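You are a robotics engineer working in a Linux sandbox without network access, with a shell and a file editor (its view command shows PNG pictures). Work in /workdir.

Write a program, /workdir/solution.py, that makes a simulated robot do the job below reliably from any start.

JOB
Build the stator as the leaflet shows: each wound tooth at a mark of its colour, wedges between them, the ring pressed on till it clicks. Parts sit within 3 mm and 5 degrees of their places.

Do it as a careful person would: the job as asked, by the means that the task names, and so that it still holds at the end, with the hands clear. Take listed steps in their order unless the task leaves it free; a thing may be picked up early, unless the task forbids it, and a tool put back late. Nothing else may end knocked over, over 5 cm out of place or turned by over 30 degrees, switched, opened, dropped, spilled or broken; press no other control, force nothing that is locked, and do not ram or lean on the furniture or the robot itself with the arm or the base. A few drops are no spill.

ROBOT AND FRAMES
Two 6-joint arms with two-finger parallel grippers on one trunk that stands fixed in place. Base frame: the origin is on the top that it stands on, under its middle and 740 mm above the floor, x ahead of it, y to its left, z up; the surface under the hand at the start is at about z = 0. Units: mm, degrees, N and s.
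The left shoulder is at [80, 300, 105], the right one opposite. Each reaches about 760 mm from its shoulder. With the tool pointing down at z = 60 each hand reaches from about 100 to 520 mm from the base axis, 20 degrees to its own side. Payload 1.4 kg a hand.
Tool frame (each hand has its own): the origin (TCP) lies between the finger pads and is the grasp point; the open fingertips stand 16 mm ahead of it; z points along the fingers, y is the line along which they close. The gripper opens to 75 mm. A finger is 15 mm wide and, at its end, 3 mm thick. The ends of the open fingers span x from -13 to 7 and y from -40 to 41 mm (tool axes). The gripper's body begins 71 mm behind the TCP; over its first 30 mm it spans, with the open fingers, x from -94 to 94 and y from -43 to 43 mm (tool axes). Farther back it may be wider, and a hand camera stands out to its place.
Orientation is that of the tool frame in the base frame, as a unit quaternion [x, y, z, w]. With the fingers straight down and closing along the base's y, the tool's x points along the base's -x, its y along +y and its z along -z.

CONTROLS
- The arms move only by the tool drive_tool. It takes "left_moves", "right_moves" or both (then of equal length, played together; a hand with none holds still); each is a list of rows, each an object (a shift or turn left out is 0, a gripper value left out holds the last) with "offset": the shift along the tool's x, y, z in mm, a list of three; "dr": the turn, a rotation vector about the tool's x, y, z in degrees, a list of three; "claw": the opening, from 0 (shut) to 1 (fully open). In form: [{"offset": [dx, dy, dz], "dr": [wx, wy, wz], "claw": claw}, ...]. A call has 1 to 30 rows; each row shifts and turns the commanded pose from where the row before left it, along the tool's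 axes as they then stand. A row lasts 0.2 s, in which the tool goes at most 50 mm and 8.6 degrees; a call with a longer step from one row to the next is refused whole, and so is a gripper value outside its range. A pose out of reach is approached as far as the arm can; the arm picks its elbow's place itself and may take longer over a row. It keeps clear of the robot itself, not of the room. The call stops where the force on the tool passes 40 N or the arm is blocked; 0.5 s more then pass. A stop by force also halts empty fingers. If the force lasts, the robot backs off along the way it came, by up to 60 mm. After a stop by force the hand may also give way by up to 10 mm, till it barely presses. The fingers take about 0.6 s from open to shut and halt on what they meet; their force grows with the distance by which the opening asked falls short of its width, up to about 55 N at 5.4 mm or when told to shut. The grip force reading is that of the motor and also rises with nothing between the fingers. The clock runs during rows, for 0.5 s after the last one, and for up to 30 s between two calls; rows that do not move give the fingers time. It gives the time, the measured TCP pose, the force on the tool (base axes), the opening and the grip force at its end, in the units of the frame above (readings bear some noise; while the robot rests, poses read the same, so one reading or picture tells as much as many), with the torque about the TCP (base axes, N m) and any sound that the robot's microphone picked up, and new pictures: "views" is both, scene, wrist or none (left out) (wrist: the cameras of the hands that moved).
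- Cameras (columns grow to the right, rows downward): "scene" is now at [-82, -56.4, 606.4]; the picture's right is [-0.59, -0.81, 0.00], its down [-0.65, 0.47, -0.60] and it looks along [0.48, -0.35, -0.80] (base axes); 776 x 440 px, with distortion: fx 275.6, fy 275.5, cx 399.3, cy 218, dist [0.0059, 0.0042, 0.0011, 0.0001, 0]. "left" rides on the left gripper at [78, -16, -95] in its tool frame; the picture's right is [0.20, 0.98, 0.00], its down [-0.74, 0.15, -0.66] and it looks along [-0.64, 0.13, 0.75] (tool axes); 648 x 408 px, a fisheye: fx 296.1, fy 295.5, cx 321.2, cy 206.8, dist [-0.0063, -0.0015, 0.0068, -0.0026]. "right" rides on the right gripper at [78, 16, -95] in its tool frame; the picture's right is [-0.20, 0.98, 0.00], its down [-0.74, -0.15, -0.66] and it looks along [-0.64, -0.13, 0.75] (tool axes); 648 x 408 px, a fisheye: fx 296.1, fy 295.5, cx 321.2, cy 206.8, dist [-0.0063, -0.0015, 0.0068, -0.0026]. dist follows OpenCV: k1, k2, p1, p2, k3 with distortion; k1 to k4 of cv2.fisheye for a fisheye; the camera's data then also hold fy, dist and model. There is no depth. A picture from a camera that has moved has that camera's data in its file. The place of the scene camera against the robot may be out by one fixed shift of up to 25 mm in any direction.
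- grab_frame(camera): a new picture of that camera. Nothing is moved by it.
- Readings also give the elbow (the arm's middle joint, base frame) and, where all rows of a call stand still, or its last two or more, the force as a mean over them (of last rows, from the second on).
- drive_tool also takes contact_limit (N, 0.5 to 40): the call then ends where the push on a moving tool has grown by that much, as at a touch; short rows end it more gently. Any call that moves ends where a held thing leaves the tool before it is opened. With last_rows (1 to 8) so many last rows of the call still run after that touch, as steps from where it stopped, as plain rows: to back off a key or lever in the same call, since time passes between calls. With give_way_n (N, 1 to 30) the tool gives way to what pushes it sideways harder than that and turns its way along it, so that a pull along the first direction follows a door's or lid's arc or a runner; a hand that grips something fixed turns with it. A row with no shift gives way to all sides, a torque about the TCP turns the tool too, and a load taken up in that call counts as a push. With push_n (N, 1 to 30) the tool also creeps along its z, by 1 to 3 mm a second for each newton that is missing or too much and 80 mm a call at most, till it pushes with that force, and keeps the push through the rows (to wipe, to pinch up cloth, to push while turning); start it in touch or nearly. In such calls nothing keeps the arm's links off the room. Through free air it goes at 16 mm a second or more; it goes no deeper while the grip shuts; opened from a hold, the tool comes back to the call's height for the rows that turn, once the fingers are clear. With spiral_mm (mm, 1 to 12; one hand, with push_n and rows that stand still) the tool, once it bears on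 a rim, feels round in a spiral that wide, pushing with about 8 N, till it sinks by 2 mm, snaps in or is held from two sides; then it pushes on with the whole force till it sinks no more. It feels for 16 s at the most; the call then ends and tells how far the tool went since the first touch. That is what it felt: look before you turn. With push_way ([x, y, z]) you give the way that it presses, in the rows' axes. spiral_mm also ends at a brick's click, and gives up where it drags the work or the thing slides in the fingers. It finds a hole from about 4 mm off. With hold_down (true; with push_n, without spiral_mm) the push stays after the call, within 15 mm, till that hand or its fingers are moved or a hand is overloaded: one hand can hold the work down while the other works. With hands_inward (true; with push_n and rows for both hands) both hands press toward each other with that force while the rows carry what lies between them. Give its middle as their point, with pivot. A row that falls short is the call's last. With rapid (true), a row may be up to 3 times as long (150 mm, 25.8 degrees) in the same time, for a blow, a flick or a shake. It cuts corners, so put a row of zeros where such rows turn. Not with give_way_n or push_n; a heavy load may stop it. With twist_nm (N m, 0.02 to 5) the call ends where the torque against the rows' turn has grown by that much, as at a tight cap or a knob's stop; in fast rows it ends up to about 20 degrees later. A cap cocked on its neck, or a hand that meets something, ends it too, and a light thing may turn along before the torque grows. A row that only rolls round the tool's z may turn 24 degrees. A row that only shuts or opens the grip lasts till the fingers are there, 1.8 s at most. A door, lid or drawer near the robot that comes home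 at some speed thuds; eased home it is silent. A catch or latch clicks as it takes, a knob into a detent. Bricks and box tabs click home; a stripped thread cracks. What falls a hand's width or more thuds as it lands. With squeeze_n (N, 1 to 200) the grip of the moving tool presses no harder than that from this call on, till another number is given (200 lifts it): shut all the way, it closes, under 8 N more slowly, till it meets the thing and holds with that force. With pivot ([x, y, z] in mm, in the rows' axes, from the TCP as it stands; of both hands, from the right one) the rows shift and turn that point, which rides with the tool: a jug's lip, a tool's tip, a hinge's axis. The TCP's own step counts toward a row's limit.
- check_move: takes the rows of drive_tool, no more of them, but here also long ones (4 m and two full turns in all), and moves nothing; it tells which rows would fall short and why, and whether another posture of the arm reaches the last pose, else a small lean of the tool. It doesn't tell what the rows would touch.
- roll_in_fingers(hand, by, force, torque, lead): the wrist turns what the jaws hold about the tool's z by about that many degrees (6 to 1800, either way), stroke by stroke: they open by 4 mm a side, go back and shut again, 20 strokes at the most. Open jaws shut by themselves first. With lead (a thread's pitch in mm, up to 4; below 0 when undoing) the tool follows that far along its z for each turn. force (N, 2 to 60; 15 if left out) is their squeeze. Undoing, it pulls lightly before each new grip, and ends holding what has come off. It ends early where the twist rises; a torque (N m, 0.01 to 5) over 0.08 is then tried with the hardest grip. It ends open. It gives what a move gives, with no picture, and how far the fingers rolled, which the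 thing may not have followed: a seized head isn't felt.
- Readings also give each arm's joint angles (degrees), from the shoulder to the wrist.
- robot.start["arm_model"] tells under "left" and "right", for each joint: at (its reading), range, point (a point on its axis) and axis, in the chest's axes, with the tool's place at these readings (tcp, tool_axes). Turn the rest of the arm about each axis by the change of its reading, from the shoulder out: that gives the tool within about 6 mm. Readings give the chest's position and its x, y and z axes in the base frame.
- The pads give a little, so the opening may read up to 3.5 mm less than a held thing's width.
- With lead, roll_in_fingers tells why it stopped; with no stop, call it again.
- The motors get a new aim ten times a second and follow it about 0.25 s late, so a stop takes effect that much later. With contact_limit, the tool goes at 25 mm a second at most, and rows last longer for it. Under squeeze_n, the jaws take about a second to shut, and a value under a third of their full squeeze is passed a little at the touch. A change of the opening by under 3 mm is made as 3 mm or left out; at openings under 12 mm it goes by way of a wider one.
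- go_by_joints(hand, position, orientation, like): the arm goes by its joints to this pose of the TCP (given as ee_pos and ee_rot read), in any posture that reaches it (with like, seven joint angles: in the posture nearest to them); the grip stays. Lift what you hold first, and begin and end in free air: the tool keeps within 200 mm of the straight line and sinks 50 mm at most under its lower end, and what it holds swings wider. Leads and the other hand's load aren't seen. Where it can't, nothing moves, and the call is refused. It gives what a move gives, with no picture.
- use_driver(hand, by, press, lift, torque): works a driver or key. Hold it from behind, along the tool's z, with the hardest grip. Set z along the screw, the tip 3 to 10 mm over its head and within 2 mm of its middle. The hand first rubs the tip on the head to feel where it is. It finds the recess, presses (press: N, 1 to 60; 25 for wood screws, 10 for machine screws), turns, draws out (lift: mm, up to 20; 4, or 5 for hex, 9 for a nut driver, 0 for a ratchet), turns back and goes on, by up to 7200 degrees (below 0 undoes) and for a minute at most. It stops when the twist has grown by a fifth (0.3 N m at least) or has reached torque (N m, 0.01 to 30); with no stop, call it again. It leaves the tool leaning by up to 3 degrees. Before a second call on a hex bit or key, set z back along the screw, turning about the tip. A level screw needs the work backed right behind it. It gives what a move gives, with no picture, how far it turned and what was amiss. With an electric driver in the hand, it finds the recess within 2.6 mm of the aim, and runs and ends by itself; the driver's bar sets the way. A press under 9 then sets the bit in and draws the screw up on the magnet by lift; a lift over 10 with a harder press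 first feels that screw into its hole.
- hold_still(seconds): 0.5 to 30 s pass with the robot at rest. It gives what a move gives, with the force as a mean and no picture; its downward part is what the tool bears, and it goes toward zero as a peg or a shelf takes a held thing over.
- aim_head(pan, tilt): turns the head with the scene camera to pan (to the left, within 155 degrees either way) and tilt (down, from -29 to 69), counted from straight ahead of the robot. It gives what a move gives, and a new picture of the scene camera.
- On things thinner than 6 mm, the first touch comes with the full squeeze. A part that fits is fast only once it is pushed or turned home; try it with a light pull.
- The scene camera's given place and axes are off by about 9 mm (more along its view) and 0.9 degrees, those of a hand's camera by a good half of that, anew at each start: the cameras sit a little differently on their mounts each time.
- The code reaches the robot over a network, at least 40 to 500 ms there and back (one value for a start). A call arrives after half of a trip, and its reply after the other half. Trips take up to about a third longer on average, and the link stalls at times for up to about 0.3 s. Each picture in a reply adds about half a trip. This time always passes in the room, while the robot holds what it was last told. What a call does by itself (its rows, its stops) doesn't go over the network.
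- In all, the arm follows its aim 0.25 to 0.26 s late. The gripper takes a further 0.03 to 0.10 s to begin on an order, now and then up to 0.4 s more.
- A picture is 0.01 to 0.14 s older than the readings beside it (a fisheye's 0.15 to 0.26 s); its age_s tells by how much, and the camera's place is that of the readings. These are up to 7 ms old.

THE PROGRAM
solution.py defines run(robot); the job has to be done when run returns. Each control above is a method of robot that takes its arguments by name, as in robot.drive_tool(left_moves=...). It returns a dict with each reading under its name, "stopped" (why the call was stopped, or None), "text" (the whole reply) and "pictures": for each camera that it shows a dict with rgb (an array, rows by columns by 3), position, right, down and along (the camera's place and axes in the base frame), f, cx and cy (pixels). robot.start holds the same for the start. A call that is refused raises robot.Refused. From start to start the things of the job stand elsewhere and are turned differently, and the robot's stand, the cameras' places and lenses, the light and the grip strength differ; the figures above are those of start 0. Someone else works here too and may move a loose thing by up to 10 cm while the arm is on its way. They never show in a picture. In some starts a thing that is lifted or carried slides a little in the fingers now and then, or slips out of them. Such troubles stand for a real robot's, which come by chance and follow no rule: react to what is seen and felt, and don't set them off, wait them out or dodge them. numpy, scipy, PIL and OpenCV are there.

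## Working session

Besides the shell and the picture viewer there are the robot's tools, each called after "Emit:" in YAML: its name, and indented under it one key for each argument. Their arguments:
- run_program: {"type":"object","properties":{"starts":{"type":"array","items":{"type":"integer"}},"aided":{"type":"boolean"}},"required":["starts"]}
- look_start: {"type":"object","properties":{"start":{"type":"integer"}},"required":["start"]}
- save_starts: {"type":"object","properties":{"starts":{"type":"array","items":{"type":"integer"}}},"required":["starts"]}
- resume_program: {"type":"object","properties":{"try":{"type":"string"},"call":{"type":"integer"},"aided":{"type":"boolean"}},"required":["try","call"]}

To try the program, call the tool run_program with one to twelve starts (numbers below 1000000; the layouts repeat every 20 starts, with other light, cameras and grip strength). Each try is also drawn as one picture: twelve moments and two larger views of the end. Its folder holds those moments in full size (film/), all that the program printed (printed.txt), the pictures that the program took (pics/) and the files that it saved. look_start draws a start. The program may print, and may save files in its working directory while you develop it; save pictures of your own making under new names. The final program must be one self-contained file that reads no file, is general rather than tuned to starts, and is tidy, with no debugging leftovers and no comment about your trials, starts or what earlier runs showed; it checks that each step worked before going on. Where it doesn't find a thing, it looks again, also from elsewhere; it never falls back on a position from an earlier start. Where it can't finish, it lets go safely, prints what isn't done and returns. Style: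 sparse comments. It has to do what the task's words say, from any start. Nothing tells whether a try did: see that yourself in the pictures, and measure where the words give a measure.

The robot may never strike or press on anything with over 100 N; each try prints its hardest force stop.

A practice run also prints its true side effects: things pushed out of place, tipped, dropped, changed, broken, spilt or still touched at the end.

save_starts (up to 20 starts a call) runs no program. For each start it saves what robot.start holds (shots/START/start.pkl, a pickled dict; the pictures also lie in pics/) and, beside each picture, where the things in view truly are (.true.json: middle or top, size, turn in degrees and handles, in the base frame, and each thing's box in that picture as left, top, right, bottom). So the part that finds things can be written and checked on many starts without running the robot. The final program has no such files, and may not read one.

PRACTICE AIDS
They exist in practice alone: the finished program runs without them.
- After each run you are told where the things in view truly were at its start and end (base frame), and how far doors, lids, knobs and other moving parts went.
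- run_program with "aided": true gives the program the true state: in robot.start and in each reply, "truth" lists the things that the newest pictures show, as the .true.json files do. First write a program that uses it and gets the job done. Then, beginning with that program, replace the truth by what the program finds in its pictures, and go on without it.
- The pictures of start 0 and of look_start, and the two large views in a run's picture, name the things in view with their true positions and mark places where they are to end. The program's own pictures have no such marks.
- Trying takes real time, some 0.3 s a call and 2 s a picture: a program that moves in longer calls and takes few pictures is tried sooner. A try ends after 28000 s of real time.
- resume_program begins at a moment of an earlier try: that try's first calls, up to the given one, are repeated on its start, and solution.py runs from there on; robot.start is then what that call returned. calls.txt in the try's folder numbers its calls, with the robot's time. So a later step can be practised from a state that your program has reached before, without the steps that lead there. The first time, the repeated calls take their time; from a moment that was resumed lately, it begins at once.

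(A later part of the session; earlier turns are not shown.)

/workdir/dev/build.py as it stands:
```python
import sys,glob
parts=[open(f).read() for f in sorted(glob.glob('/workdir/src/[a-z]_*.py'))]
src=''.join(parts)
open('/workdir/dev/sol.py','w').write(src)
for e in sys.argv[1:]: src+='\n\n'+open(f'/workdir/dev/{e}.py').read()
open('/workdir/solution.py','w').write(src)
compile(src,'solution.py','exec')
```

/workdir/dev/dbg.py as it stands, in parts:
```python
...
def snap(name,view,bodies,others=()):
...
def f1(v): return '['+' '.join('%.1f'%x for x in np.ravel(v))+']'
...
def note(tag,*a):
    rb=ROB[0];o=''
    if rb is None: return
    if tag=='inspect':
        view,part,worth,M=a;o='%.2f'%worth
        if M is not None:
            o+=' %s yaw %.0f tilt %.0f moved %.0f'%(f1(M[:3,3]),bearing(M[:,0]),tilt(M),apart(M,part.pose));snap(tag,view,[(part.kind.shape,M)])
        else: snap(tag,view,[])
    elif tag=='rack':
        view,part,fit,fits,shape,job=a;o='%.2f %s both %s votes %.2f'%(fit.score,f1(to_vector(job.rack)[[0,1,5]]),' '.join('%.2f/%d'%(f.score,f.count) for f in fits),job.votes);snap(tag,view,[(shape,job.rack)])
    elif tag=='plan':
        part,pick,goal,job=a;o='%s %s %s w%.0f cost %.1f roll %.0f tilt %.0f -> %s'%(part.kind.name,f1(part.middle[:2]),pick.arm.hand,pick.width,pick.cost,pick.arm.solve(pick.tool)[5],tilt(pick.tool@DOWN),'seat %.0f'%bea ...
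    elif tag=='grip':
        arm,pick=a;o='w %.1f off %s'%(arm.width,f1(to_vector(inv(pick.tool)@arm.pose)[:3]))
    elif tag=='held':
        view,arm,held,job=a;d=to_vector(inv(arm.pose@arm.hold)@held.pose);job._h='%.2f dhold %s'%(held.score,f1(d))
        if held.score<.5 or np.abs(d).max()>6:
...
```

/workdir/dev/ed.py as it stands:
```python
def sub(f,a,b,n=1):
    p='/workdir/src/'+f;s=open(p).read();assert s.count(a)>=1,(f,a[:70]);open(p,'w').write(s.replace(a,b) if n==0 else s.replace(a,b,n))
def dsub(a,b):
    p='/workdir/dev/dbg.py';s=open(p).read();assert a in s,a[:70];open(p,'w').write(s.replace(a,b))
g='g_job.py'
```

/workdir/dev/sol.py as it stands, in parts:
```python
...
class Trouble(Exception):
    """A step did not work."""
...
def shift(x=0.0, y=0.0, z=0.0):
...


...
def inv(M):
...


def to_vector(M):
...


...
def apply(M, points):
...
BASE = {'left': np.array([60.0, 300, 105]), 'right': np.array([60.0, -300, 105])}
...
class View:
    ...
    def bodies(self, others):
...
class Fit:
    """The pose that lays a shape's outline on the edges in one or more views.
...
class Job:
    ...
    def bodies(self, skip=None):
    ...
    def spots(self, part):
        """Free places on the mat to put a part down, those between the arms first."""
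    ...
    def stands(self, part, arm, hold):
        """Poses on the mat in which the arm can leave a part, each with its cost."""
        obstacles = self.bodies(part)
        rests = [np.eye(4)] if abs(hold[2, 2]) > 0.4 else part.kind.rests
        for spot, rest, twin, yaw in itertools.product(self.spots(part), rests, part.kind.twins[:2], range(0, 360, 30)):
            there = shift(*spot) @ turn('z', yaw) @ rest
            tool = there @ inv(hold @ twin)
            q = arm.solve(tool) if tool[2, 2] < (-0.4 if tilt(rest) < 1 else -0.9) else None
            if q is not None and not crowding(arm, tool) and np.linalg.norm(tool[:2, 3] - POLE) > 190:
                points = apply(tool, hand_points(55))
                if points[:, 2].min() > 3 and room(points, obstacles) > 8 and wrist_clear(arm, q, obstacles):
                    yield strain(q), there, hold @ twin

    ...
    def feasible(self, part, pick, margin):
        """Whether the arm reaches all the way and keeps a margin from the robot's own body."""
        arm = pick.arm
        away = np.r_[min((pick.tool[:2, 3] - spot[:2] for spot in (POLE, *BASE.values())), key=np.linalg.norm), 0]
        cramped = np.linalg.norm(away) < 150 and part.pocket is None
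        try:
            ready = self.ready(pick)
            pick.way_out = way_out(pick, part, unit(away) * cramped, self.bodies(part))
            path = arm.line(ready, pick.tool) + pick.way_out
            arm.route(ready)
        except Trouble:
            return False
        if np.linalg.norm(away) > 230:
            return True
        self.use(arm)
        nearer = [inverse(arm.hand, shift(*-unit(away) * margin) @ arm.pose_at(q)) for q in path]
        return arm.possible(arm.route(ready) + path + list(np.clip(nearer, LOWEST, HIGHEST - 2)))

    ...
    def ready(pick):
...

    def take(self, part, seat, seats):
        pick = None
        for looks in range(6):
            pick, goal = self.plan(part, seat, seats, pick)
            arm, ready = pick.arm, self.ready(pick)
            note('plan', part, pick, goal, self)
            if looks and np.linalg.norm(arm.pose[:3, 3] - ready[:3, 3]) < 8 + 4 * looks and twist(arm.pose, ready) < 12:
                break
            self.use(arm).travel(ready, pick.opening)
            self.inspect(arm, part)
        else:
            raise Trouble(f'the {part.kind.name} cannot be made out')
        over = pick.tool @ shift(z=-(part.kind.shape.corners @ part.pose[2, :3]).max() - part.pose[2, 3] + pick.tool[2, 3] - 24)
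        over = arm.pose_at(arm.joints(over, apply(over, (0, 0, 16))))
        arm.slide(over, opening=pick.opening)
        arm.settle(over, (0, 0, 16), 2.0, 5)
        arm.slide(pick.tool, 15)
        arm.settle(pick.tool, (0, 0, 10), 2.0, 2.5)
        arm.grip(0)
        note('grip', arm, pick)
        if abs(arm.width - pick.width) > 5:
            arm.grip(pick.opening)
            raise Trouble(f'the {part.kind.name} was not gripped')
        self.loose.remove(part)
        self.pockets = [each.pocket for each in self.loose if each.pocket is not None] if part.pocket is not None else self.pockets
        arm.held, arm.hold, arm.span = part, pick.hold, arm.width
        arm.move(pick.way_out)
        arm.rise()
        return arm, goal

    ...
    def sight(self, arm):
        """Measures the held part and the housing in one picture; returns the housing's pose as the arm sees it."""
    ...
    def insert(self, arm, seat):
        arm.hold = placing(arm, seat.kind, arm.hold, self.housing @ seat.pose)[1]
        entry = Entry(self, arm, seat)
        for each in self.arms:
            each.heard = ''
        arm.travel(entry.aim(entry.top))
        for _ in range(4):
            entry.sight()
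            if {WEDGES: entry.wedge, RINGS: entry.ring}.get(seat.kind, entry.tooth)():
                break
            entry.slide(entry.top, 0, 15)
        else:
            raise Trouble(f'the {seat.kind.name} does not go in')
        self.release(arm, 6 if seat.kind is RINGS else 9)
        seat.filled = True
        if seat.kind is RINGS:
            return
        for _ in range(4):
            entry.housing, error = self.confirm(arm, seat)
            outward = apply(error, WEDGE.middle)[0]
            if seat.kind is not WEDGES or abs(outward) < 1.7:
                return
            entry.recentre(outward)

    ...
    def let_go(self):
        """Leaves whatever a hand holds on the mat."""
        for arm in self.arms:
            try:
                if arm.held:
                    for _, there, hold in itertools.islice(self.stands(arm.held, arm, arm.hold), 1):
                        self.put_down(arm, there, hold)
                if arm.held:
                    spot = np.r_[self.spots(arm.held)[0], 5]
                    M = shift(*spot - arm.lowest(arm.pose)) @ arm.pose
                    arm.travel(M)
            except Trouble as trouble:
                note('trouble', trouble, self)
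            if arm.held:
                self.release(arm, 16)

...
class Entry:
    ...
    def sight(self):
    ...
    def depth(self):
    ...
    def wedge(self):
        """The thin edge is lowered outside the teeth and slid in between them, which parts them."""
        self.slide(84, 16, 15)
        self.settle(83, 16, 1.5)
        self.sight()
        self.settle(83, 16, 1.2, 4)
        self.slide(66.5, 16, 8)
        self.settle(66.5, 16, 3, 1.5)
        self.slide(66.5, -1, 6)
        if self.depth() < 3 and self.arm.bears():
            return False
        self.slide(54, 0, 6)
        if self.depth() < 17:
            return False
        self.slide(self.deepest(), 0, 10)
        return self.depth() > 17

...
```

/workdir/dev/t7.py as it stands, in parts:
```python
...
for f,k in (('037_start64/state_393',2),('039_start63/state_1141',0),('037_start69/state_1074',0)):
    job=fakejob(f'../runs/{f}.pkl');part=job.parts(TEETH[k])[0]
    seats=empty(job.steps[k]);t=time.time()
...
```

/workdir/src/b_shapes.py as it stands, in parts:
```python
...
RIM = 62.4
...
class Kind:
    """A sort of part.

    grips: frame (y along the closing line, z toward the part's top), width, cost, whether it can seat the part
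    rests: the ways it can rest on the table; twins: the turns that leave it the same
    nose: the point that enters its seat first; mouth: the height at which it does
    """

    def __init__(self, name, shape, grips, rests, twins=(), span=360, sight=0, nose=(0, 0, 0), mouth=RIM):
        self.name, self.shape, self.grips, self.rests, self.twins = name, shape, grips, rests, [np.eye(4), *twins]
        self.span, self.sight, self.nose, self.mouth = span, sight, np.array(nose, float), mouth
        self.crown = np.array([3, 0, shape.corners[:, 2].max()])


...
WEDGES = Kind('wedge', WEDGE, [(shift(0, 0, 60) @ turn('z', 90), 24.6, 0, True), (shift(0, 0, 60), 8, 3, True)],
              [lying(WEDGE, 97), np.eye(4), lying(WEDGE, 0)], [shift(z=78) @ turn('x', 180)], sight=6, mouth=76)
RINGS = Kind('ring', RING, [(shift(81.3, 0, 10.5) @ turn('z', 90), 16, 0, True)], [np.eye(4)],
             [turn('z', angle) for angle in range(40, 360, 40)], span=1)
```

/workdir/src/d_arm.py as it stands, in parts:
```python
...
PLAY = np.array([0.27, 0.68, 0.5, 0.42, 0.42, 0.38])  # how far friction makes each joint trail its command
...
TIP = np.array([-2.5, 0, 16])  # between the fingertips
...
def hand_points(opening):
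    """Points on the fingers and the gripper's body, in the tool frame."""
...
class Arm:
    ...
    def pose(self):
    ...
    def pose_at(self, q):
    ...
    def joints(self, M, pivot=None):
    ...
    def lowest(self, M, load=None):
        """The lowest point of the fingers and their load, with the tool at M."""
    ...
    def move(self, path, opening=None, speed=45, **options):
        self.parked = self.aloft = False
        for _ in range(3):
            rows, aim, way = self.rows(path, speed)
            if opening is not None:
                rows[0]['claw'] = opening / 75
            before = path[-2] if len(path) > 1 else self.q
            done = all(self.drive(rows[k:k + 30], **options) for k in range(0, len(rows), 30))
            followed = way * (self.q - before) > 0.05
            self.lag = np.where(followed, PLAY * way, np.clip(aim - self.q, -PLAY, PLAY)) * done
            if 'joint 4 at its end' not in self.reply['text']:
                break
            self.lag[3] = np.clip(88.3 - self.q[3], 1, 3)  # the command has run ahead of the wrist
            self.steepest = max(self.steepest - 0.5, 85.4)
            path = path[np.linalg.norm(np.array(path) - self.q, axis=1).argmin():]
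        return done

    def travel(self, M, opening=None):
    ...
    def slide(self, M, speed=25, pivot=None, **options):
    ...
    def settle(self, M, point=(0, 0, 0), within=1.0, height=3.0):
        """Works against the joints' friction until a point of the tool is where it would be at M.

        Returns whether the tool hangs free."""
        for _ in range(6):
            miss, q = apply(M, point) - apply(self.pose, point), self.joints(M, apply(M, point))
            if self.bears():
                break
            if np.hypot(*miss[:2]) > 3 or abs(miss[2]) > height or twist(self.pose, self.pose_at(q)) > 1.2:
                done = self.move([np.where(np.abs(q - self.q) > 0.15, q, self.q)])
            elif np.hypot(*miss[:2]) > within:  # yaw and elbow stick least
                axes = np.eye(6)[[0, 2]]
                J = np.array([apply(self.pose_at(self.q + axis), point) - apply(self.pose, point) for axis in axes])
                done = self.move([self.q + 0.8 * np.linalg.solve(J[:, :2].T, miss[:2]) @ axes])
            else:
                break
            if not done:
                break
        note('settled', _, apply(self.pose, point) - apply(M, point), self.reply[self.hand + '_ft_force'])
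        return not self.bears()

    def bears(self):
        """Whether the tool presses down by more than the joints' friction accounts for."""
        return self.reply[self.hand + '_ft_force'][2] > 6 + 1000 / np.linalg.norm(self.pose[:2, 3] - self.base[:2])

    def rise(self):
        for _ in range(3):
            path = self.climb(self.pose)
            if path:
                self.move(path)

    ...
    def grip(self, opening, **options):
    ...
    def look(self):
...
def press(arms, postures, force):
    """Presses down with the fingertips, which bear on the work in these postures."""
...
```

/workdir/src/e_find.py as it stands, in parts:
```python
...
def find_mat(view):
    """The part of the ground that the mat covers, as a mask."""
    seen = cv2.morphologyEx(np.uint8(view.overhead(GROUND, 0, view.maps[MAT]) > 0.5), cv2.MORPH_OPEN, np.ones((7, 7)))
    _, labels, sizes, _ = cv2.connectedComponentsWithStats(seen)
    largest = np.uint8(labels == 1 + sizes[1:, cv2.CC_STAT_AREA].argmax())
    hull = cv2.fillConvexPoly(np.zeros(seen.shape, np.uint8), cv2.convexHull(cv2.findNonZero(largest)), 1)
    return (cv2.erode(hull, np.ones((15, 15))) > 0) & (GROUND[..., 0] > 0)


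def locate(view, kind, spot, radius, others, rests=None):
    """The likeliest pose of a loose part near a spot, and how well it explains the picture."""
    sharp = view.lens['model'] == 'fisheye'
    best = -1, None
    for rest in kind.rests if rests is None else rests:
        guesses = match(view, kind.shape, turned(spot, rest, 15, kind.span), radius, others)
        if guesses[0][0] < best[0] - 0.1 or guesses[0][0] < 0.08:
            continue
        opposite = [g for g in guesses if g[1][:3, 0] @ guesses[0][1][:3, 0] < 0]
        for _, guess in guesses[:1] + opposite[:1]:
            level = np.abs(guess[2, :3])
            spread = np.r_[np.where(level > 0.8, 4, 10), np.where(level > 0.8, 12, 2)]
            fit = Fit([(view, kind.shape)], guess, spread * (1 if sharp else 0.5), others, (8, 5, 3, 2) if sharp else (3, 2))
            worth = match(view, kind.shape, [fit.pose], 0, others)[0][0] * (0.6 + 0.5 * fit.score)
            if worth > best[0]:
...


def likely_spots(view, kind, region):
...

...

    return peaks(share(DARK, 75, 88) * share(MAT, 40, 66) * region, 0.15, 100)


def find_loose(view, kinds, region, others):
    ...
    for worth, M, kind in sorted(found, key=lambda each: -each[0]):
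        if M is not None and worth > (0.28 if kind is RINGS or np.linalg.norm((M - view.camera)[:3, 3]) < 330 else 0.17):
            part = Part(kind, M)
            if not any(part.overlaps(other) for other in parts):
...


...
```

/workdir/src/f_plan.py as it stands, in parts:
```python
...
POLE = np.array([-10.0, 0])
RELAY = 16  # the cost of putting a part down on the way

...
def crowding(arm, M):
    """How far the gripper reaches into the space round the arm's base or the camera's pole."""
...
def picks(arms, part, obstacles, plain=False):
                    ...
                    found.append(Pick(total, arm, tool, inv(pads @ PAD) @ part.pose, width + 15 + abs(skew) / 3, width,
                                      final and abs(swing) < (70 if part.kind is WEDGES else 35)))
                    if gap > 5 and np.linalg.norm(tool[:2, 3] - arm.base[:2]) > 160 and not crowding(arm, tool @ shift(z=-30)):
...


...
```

View /workdir/a.png

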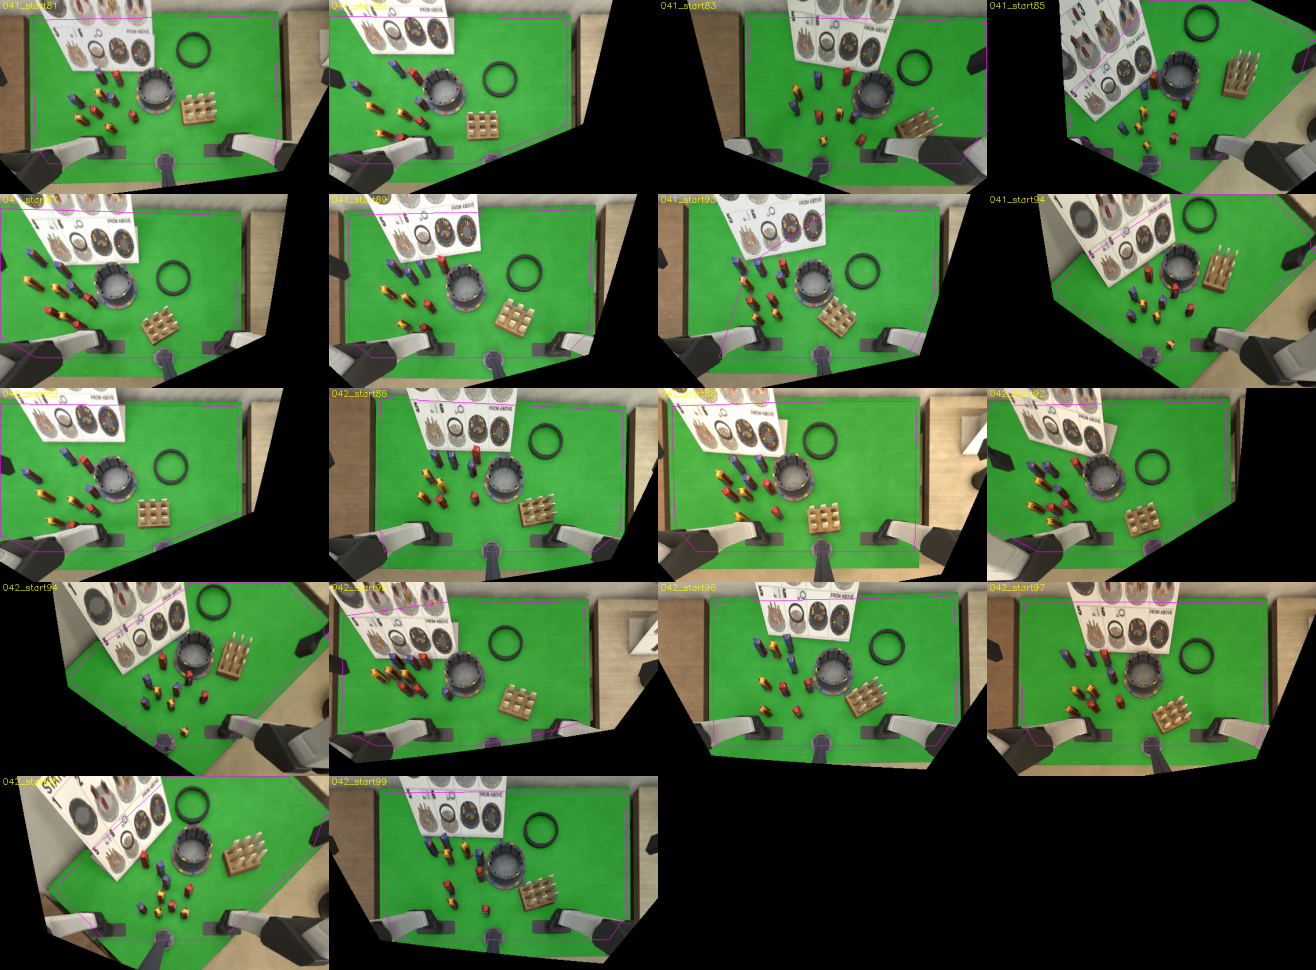

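```bash
cd /workdir/dev && cat > t2.py <<'E'
from ed import *
e='e_find.py';f='f_plan.py';d='d_arm.py';b='b_shapes.py'
sub(e,"""    largest = np.uint8(labels == 1 + sizes[1:, cv2.CC_STAT_AREA].argmax())
    hull = cv2.fillConvexPoly(np.zeros(seen.shape, np.uint8), cv2.convexHull(cv2.findNonZero(largest)), 1)
""","""    large = seen * (sizes[:, cv2.CC_STAT_AREA] > 2500)[labels]
    if not large.any():
        raise Trouble('the mat is not in sight')
    hull = cv2.fillConvexPoly(np.zeros(seen.shape, np.uint8), cv2.convexHull(cv2.findNonZero(large)), 1)
""")
sub(e,"""    best = -1, None
    for rest in kind.rests if rests is None else rests:
""","""    give = 0.05 if kind is RINGS else 1  # a ring's outline tells little of its height
    best = -1, None
    for rest in kind.rests:
""")
sub(e,"def locate(view, kind, spot, radius, others, rests=None):","def locate(view, kind, spot, radius, others):")
sub(e,"""            level = np.abs(guess[2, :3])
            spread = np.r_[np.where(level > 0.8, 4, 10), np.where(level > 0.8, 12, 2)]
""","""            up = np.abs(guess[2, :3]) > 0.8
            spread = np.r_[np.where(up, 4 * give, 10), np.where(up, 12, 2 * give)]
""")
sub(e,"* region, 0.15, 100)","* region, 0.6, 100)")
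sub(e,"""        if M is not None and worth > (0.28 if kind is RINGS or np.linalg.norm((M - view.camera)[:3, 3]) < 330 else 0.17):
""","""        if M is not None and (kind is RINGS or worth > (0.28 if np.linalg.norm((M - view.camera)[:3, 3]) < 330 else 0.17)):
""")
# kinds
sub(b,"""    nose: the point that enters its seat first; mouth: the height at which it does
""","""    nose: the point that enters its seat first; mouth: the height at which it does
    swing: how far the fingers may lean along their pads and still seat it
""")
sub(b,"sight=0, nose=(0, 0, 0), mouth=RIM):","sight=0, nose=(0, 0, 0), mouth=RIM, swing=35):")
sub(b,"self.span, self.sight, self.nose, self.mouth = span, sight, np.array(nose, float), mouth","self.span, self.sight, self.nose, self.mouth, self.swing = span, sight, np.array(nose, float), mouth, swing")
sub(b,"sight=6, mouth=76)","sight=6, mouth=76, swing=70)")
sub(b,"shift(81.3, 0, 10.5)","shift(81.3, 0, 12)")
sub(b,"span=1)","span=1, swing=15)")
sub(f,"final and abs(swing) < (70 if part.kind is WEDGES else 35)))","final and abs(swing) < part.kind.swing))")
# windup
sub(d,"""            self.lag = np.where(followed, PLAY * way, np.clip(aim - self.q, -PLAY, PLAY)) * done
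""","""            free = np.where(followed, PLAY * way, np.clip(aim - self.q, -PLAY, PLAY))
            self.lag = (aim - self.q if self.bears() else free) * done
""")
sub(d,'''        """Whether the tool presses down by more than the joints' friction accounts for."""
        return self.reply[self.hand + '_ft_force'][2] > 6 + 1000 / np.linalg.norm(self.pose[:2, 3] - self.base[:2])
''','''        """Whether the tool presses down or sideways by more than the joints' friction accounts for."""
        x, y, z = self.reply[self.hand + '_ft_force']
        return max(z, np.hypot(x, y) - 4) > 6 + 1000 / np.linalg.norm(self.pose[:2, 3] - self.base[:2])
''')
sub(g,"""        self.settle(83, 16, 1.2, 4)
        self.slide(66.5, 16, 8)
        self.settle(66.5, 16, 3, 1.5)
""","""        self.settle(83, 16, 1.2, 4)
        self.slide(66.5, 16, 8)
        if not self.settle(66.5, 16, 3, 1.5) and self.depth() < 3:
            return False
""")
sub(g,"""        for _ in range(4):
            entry.sight()""","""        for _ in range(6):
            entry.sight()""")
sub(g,"""        if np.linalg.norm(away) > 230:
            return True
""","""        if distance_matrix([ready[:2, 3], pick.tool[:2, 3]], POSTS).min() > 250:
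            return True
""")
sub(g,"for spot in (POLE, *BASE.values())), key=np.linalg.norm), 0]","for spot in POSTS), key=np.linalg.norm), 0]")
sub(g,"pick.tool[:2, 3] - spot[:2] for","pick.tool[:2, 3] - spot for")
sub(f,"RELAY = 16","POSTS = np.array([POLE, BASE['left'][:2], BASE['right'][:2]])\nRELAY = 16")
sub(g,"""            if q is not None and not crowding(arm, tool) and np.linalg.norm(tool[:2, 3] - POLE) > 190:
                points = apply(tool, hand_points(55))
                if points[:, 2].min() > 3 and""","""            if q is not None and not crowding(arm, tool) and (np.linalg.norm(tool[:2, 3] - posts, axis=1) > (190, 260)).all():
                points = apply(tool, hand_points(55))
                if points[:, 2].min() > -1 and""")
sub(g,"""        obstacles = self.bodies(part)
        rests =""","""        obstacles, posts = self.bodies(part), [POLE, arm.base[:2] * (1, -1)]
        rests =""")
sub(g,"""                if arm.held:
                    spot = np.r_[self.spots(arm.held)[0], 5]
                    M = shift(*spot - arm.lowest(arm.pose)) @ arm.pose
                    arm.travel(M)
""","""                for spot in self.spots(arm.held)[:1] if arm.held else ():
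                    middle = apply(arm.pose @ arm.hold, arm.held.kind.shape.middle)
                    arm.travel(shift(*spot - middle[:2], 5 - arm.lowest(arm.pose)[2]) @ arm.pose)
""")
sub(g,"""        over = pick.tool @ shift(z=-(part.kind.shape.corners @ part.pose[2, :3]).max() - part.pose[2, 3] + pick.tool[2, 3] - 24)
        over = arm.pose_at(arm.joints(over, apply(over, (0, 0, 16))))
        arm.slide(over, opening=pick.opening)
        arm.settle(over, (0, 0, 16), 2.0, 5)
        arm.slide(pick.tool, 15)
        arm.settle(pick.tool, (0, 0, 10), 2.0, 2.5)
        arm.grip(0)
""","""        self.approach(part, pick)
        arm.grip(0)
""")
sub(g,"""    def take(self, part, seat, seats):
""",'''    def approach(self, part, pick):
        """Sets the open fingers round a part."""
        arm, tool, top = pick.arm, pick.tool, apply(part.pose, part.kind.shape.corners)[:, 2].max()
        over = tool @ shift(z=tool[2, 3] - top - 24)
        over = arm.pose_at(arm.joints(over, apply(over, TIP)))
        arm.slide(over, opening=pick.opening)
        if top < 50:  # it was last seen from far above
            view = arm.look()
            fit = Fit([(view, part.kind.shape)], part.pose, resting(part.kind, part.pose), self.bodies(part))
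            note('closer', view, part, fit)
            if fit.score > 0.4:
                miss = shift(*(apply(fit.pose @ inv(part.pose) @ tool, TIP) - apply(tool, TIP))[:2])
                over, tool = miss @ over, miss @ tool
        arm.settle(over, TIP, 2.0, 5)
        if part.kind is RINGS:  # held too deep, a fingertip would rest on the housing
            tool = shift(z=arm.feel_table(tool)) @ tool
        arm.slide(tool, 15)
        if not arm.settle(tool, (0, 0, 10), 2.0, 2.5) and arm.pose[2, 3] > tool[2, 3] + 4:
            raise Trouble(f'a finger has landed on the {part.kind.name}')

    def take(self, part, seat, seats):
''')
sub(e,'''def locate(view''','''def resting(kind, M):
    """How far a part that rests on the table may be off its guessed pose, in its own axes."""
    up, give = np.abs(M[2, :3]) > 0.8, 0.05 if kind is RINGS else 1  # a ring's outline tells little of its height
    return np.r_[np.where(up, 4 * give, 10), np.where(up, 12, 2 * give)]


def locate(view''')
sub(e,"""    give = 0.05 if kind is RINGS else 1  # a ring's outline tells little of its height
    best = -1""","""    best = -1""")
sub(e,"""            up = np.abs(guess[2, :3]) > 0.8
            spread = np.r_[np.where(up, 4 * give, 10), np.where(up, 12, 2 * give)]
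            fit = Fit([(view, kind.shape)], guess, spread * (1 if sharp else 0.5), others, (8, 5, 3, 2) if sharp else (3, 2))
""","""            spread, reaches = resting(kind, guess) * (1 if sharp else 0.5), (8, 5, 3, 2) if sharp else (3, 2)
            fit = Fit([(view, kind.shape)], guess, spread, others, reaches)
""")
sub(d,'''    def rise(self):''','''    def feel_table(self, M):
        """Goes down past M till the fingertips touch; returns how much higher than reckoned the table lies."""
        self.slide(M, 15)
        press([self], [self.joints(shift(z=-self.lowest(M)[2] - 4) @ M)], 4)
        height = self.lowest(self.pose)[2]
        note('table', height, self.reply[self.hand + '_ft_force'])
        if height > 9:
            raise Trouble('a finger has landed on something')
        return height

    def rise(self):''')
dsub("    elif tag=='rack':","""    elif tag=='closer':
        view,part,fit=a;o='%.2f %s'%(fit.score,f1(to_vector(fit.pose)-to_vector(part.pose)));snap(tag,view,[(part.kind.shape,fit.pose)])
    elif tag=='rack':""")
E
python t2.py && python build.py dbg
ls ../runs/042_start9[459]/state* ../runs/042_start86/state* | tr '\n' ' ' | sed 's#../runs/##g'
```

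```text
042_start86/state_118.pkl 042_start86/state_140.pkl 042_start86/state_163.pkl 042_start86/state_183.pkl 042_start86/state_201.pkl 042_start86/state_220.pkl 042_start86/state_241.pkl 042_start86/state_264.pkl 042_start86/state_266.pkl 042_start86/state_275.pkl 042_start86/state_283.pkl 042_start86/state_30.pkl 042_start86/state_306.pkl 042_start86/state_330.pkl 042_start86/state_353.pkl 042_start86/state_355.pkl 042_start86/state_370.pkl 042_start86/state_372.pkl 042_start86/state_405.pkl 042_start86/state_407.pkl 042_start86/state_420.pkl 042_start86/state_422.pkl 042_start86/state_447.pkl 042_start86/state_470.pkl 042_start86/state_472.pkl 042_start86/state_487.pkl 042_start86/state_489.pkl 042_start86/state_544.pkl 042_start86/state_580.pkl 042_start86/state_59.pkl 042_start86/state_642.pkl 042_start86/state_91.pkl 042_start94/state_130.pkl 042_start94/state_159.pkl 042_start94/state_185.pkl 042_start94/state_211.pkl 042_start94/state_249.pkl 042_start94/state_277.pkl 042_start94/state_294.pkl 042_start94/state_30.pkl 042_start94/state_313.pkl 042_start94/state_352.pkl 042_start94/state_372.pkl 042_start94/state_395.pkl 042_start94/state_428.pkl 042_start94/state_449.pkl 042_start94/state_49.pkl 042_start94/state_499.pkl 042_start94/state_526.pkl 042_start94/state_542.pkl 042_start94/state_544.pkl 042_start94/state_546.pkl 042_start94/state_548.pkl 042_start94/state_550.pkl 042_start94/state_552.pkl 042_start94/state_555.pkl 042_start94/state_557.pkl 042_start94/state_560.pkl 042_start94/state_563.pkl 042_start94/state_566.pkl 042_start94/state_568.pkl 042_start94/state_571.pkl 042_start94/state_573.pkl 042_start94/state_576.pkl 042_start94/state_579.pkl 042_start94/state_581.pkl 042_start94/state_584.pkl 042_start94/state_586.pkl 042_start94/state_588.pkl 042_start94/state_590.pkl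 042_start94/state_592.pkl 042_start94/state_594.pkl 042_start94/state_596.pkl 042_start94/state_598.pkl 042_start94/state_601.pkl 042_start94/state_603.pkl 042_start94/state_605.pkl 042_start94/state_607.pkl 042_start94/state_609.pkl 042_start94/state_611.pkl 042_start94/state_613.pkl 042_start94/state_615.pkl 042_start94/state_618.pkl 042_start94/state_620.pkl 042_start94/state_622.pkl 042_start94/state_624.pkl 042_start94/state_626.pkl 042_start94/state_628.pkl 042_start94/state_630.pkl 042_start94/state_632.pkl 042_start94/state_634.pkl 042_start94/state_637.pkl 042_start94/state_639.pkl 042_start94/state_641.pkl 042_start94/state_643.pkl 042_start94/state_645.pkl 042_start94/state_647.pkl 042_start94/state_649.pkl 042_start94/state_652.pkl 042_start94/state_654.pkl 042_start94/state_656.pkl 042_start94/state_658.pkl 042_start94/state_660.pkl 042_start94/state_662.pkl 042_start94/state_664.pkl 042_start94/state_666.pkl 042_start94/state_669.pkl 042_start94/state_671.pkl 042_start94/state_673.pkl 042_start94/state_675.pkl 042_start94/state_677.pkl 042_start94/state_679.pkl 042_start94/state_681.pkl 042_start94/state_683.pkl 042_start94/state_686.pkl 042_start94/state_688.pkl 042_start94/state_690.pkl 042_start94/state_692.pkl 042_start94/state_694.pkl 042_start94/state_696.pkl 042_start94/state_698.pkl 042_start94/state_700.pkl 042_start94/state_702.pkl 042_start94/state_705.pkl 042_start94/state_707.pkl 042_start94/state_709.pkl 042_start94/state_711.pkl 042_start94/state_713.pkl 042_start94/state_715.pkl 042_start94/state_717.pkl 042_start94/state_720.pkl 042_start94/state_722.pkl 042_start94/state_724.pkl 042_start94/state_726.pkl 042_start94/state_728.pkl 042_start94/state_730.pkl 042_start94/state_732.pkl 042_start94/state_734.pkl 042_start94/state_737.pkl 042_start94/state_739.pkl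 042_start94/state_741.pkl 042_start94/state_743.pkl 042_start94/state_745.pkl 042_start94/state_747.pkl 042_start94/state_749.pkl 042_start94/state_751.pkl 042_start94/state_754.pkl 042_start94/state_756.pkl 042_start94/state_758.pkl 042_start94/state_760.pkl 042_start94/state_762.pkl 042_start94/state_764.pkl 042_start94/state_766.pkl 042_start94/state_768.pkl 042_start94/state_770.pkl 042_start94/state_773.pkl 042_start94/state_775.pkl 042_start94/state_777.pkl 042_start94/state_779.pkl 042_start94/state_781.pkl 042_start94/state_783.pkl 042_start94/state_785.pkl 042_start94/state_788.pkl 042_start94/state_790.pkl 042_start94/state_792.pkl 042_start94/state_794.pkl 042_start94/state_796.pkl 042_start94/state_798.pkl 042_start94/state_80.pkl 042_start94/state_800.pkl 042_start94/state_802.pkl 042_start94/state_805.pkl 042_start94/state_807.pkl 042_start94/state_809.pkl 042_start94/state_811.pkl 042_start94/state_813.pkl 042_start94/state_815.pkl 042_start94/state_817.pkl 042_start94/state_819.pkl 042_start94/state_98.pkl 042_start95/state_103.pkl 042_start95/state_120.pkl 042_start95/state_138.pkl 042_start95/state_163.pkl 042_start95/state_182.pkl 042_start95/state_201.pkl 042_start95/state_225.pkl 042_start95/state_247.pkl 042_start95/state_279.pkl 042_start95/state_293.pkl 042_start95/state_30.pkl 042_start95/state_322.pkl 042_start95/state_341.pkl 042_start95/state_353.pkl 042_start95/state_375.pkl 042_start95/state_403.pkl 042_start95/state_415.pkl 042_start95/state_417.pkl 042_start95/state_443.pkl 042_start95/state_467.pkl 042_start95/state_48.pkl 042_start95/state_494.pkl 042_start95/state_520.pkl 042_start95/state_522.pkl 042_start95/state_536.pkl 042_start95/state_550.pkl 042_start95/state_552.pkl 042_start95/state_554.pkl 042_start95/state_556.pkl 042_start95/state_558.pkl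 042_start95/state_561.pkl 042_start95/state_563.pkl 042_start95/state_566.pkl 042_start95/state_569.pkl 042_start95/state_571.pkl 042_start95/state_574.pkl 042_start95/state_577.pkl 042_start95/state_580.pkl 042_start95/state_583.pkl 042_start95/state_586.pkl 042_start95/state_589.pkl 042_start95/state_591.pkl 042_start95/state_606.pkl 042_start95/state_608.pkl 042_start95/state_610.pkl 042_start95/state_612.pkl 042_start95/state_614.pkl 042_start95/state_617.pkl 042_start95/state_619.pkl 042_start95/state_622.pkl 042_start95/state_625.pkl 042_start95/state_627.pkl 042_start95/state_630.pkl 042_start95/state_633.pkl 042_start95/state_636.pkl 042_start95/state_639.pkl 042_start95/state_642.pkl 042_start95/state_645.pkl 042_start95/state_647.pkl 042_start95/state_721.pkl 042_start95/state_80.pkl 042_start99/state_129.pkl 042_start99/state_148.pkl 042_start99/state_186.pkl 042_start99/state_207.pkl 042_start99/state_226.pkl 042_start99/state_246.pkl 042_start99/state_267.pkl 042_start99/state_286.pkl 042_start99/state_30.pkl 042_start99/state_310.pkl 042_start99/state_334.pkl 042_start99/state_343.pkl 042_start99/state_362.pkl 042_start99/state_364.pkl 042_start99/state_386.pkl 042_start99/state_388.pkl 042_start99/state_411.pkl 042_start99/state_436.pkl 042_start99/state_464.pkl 042_start99/state_488.pkl 042_start99/state_490.pkl 042_start99/state_55.pkl 042_start99/state_558.pkl 042_start99/state_89.pkl 
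```

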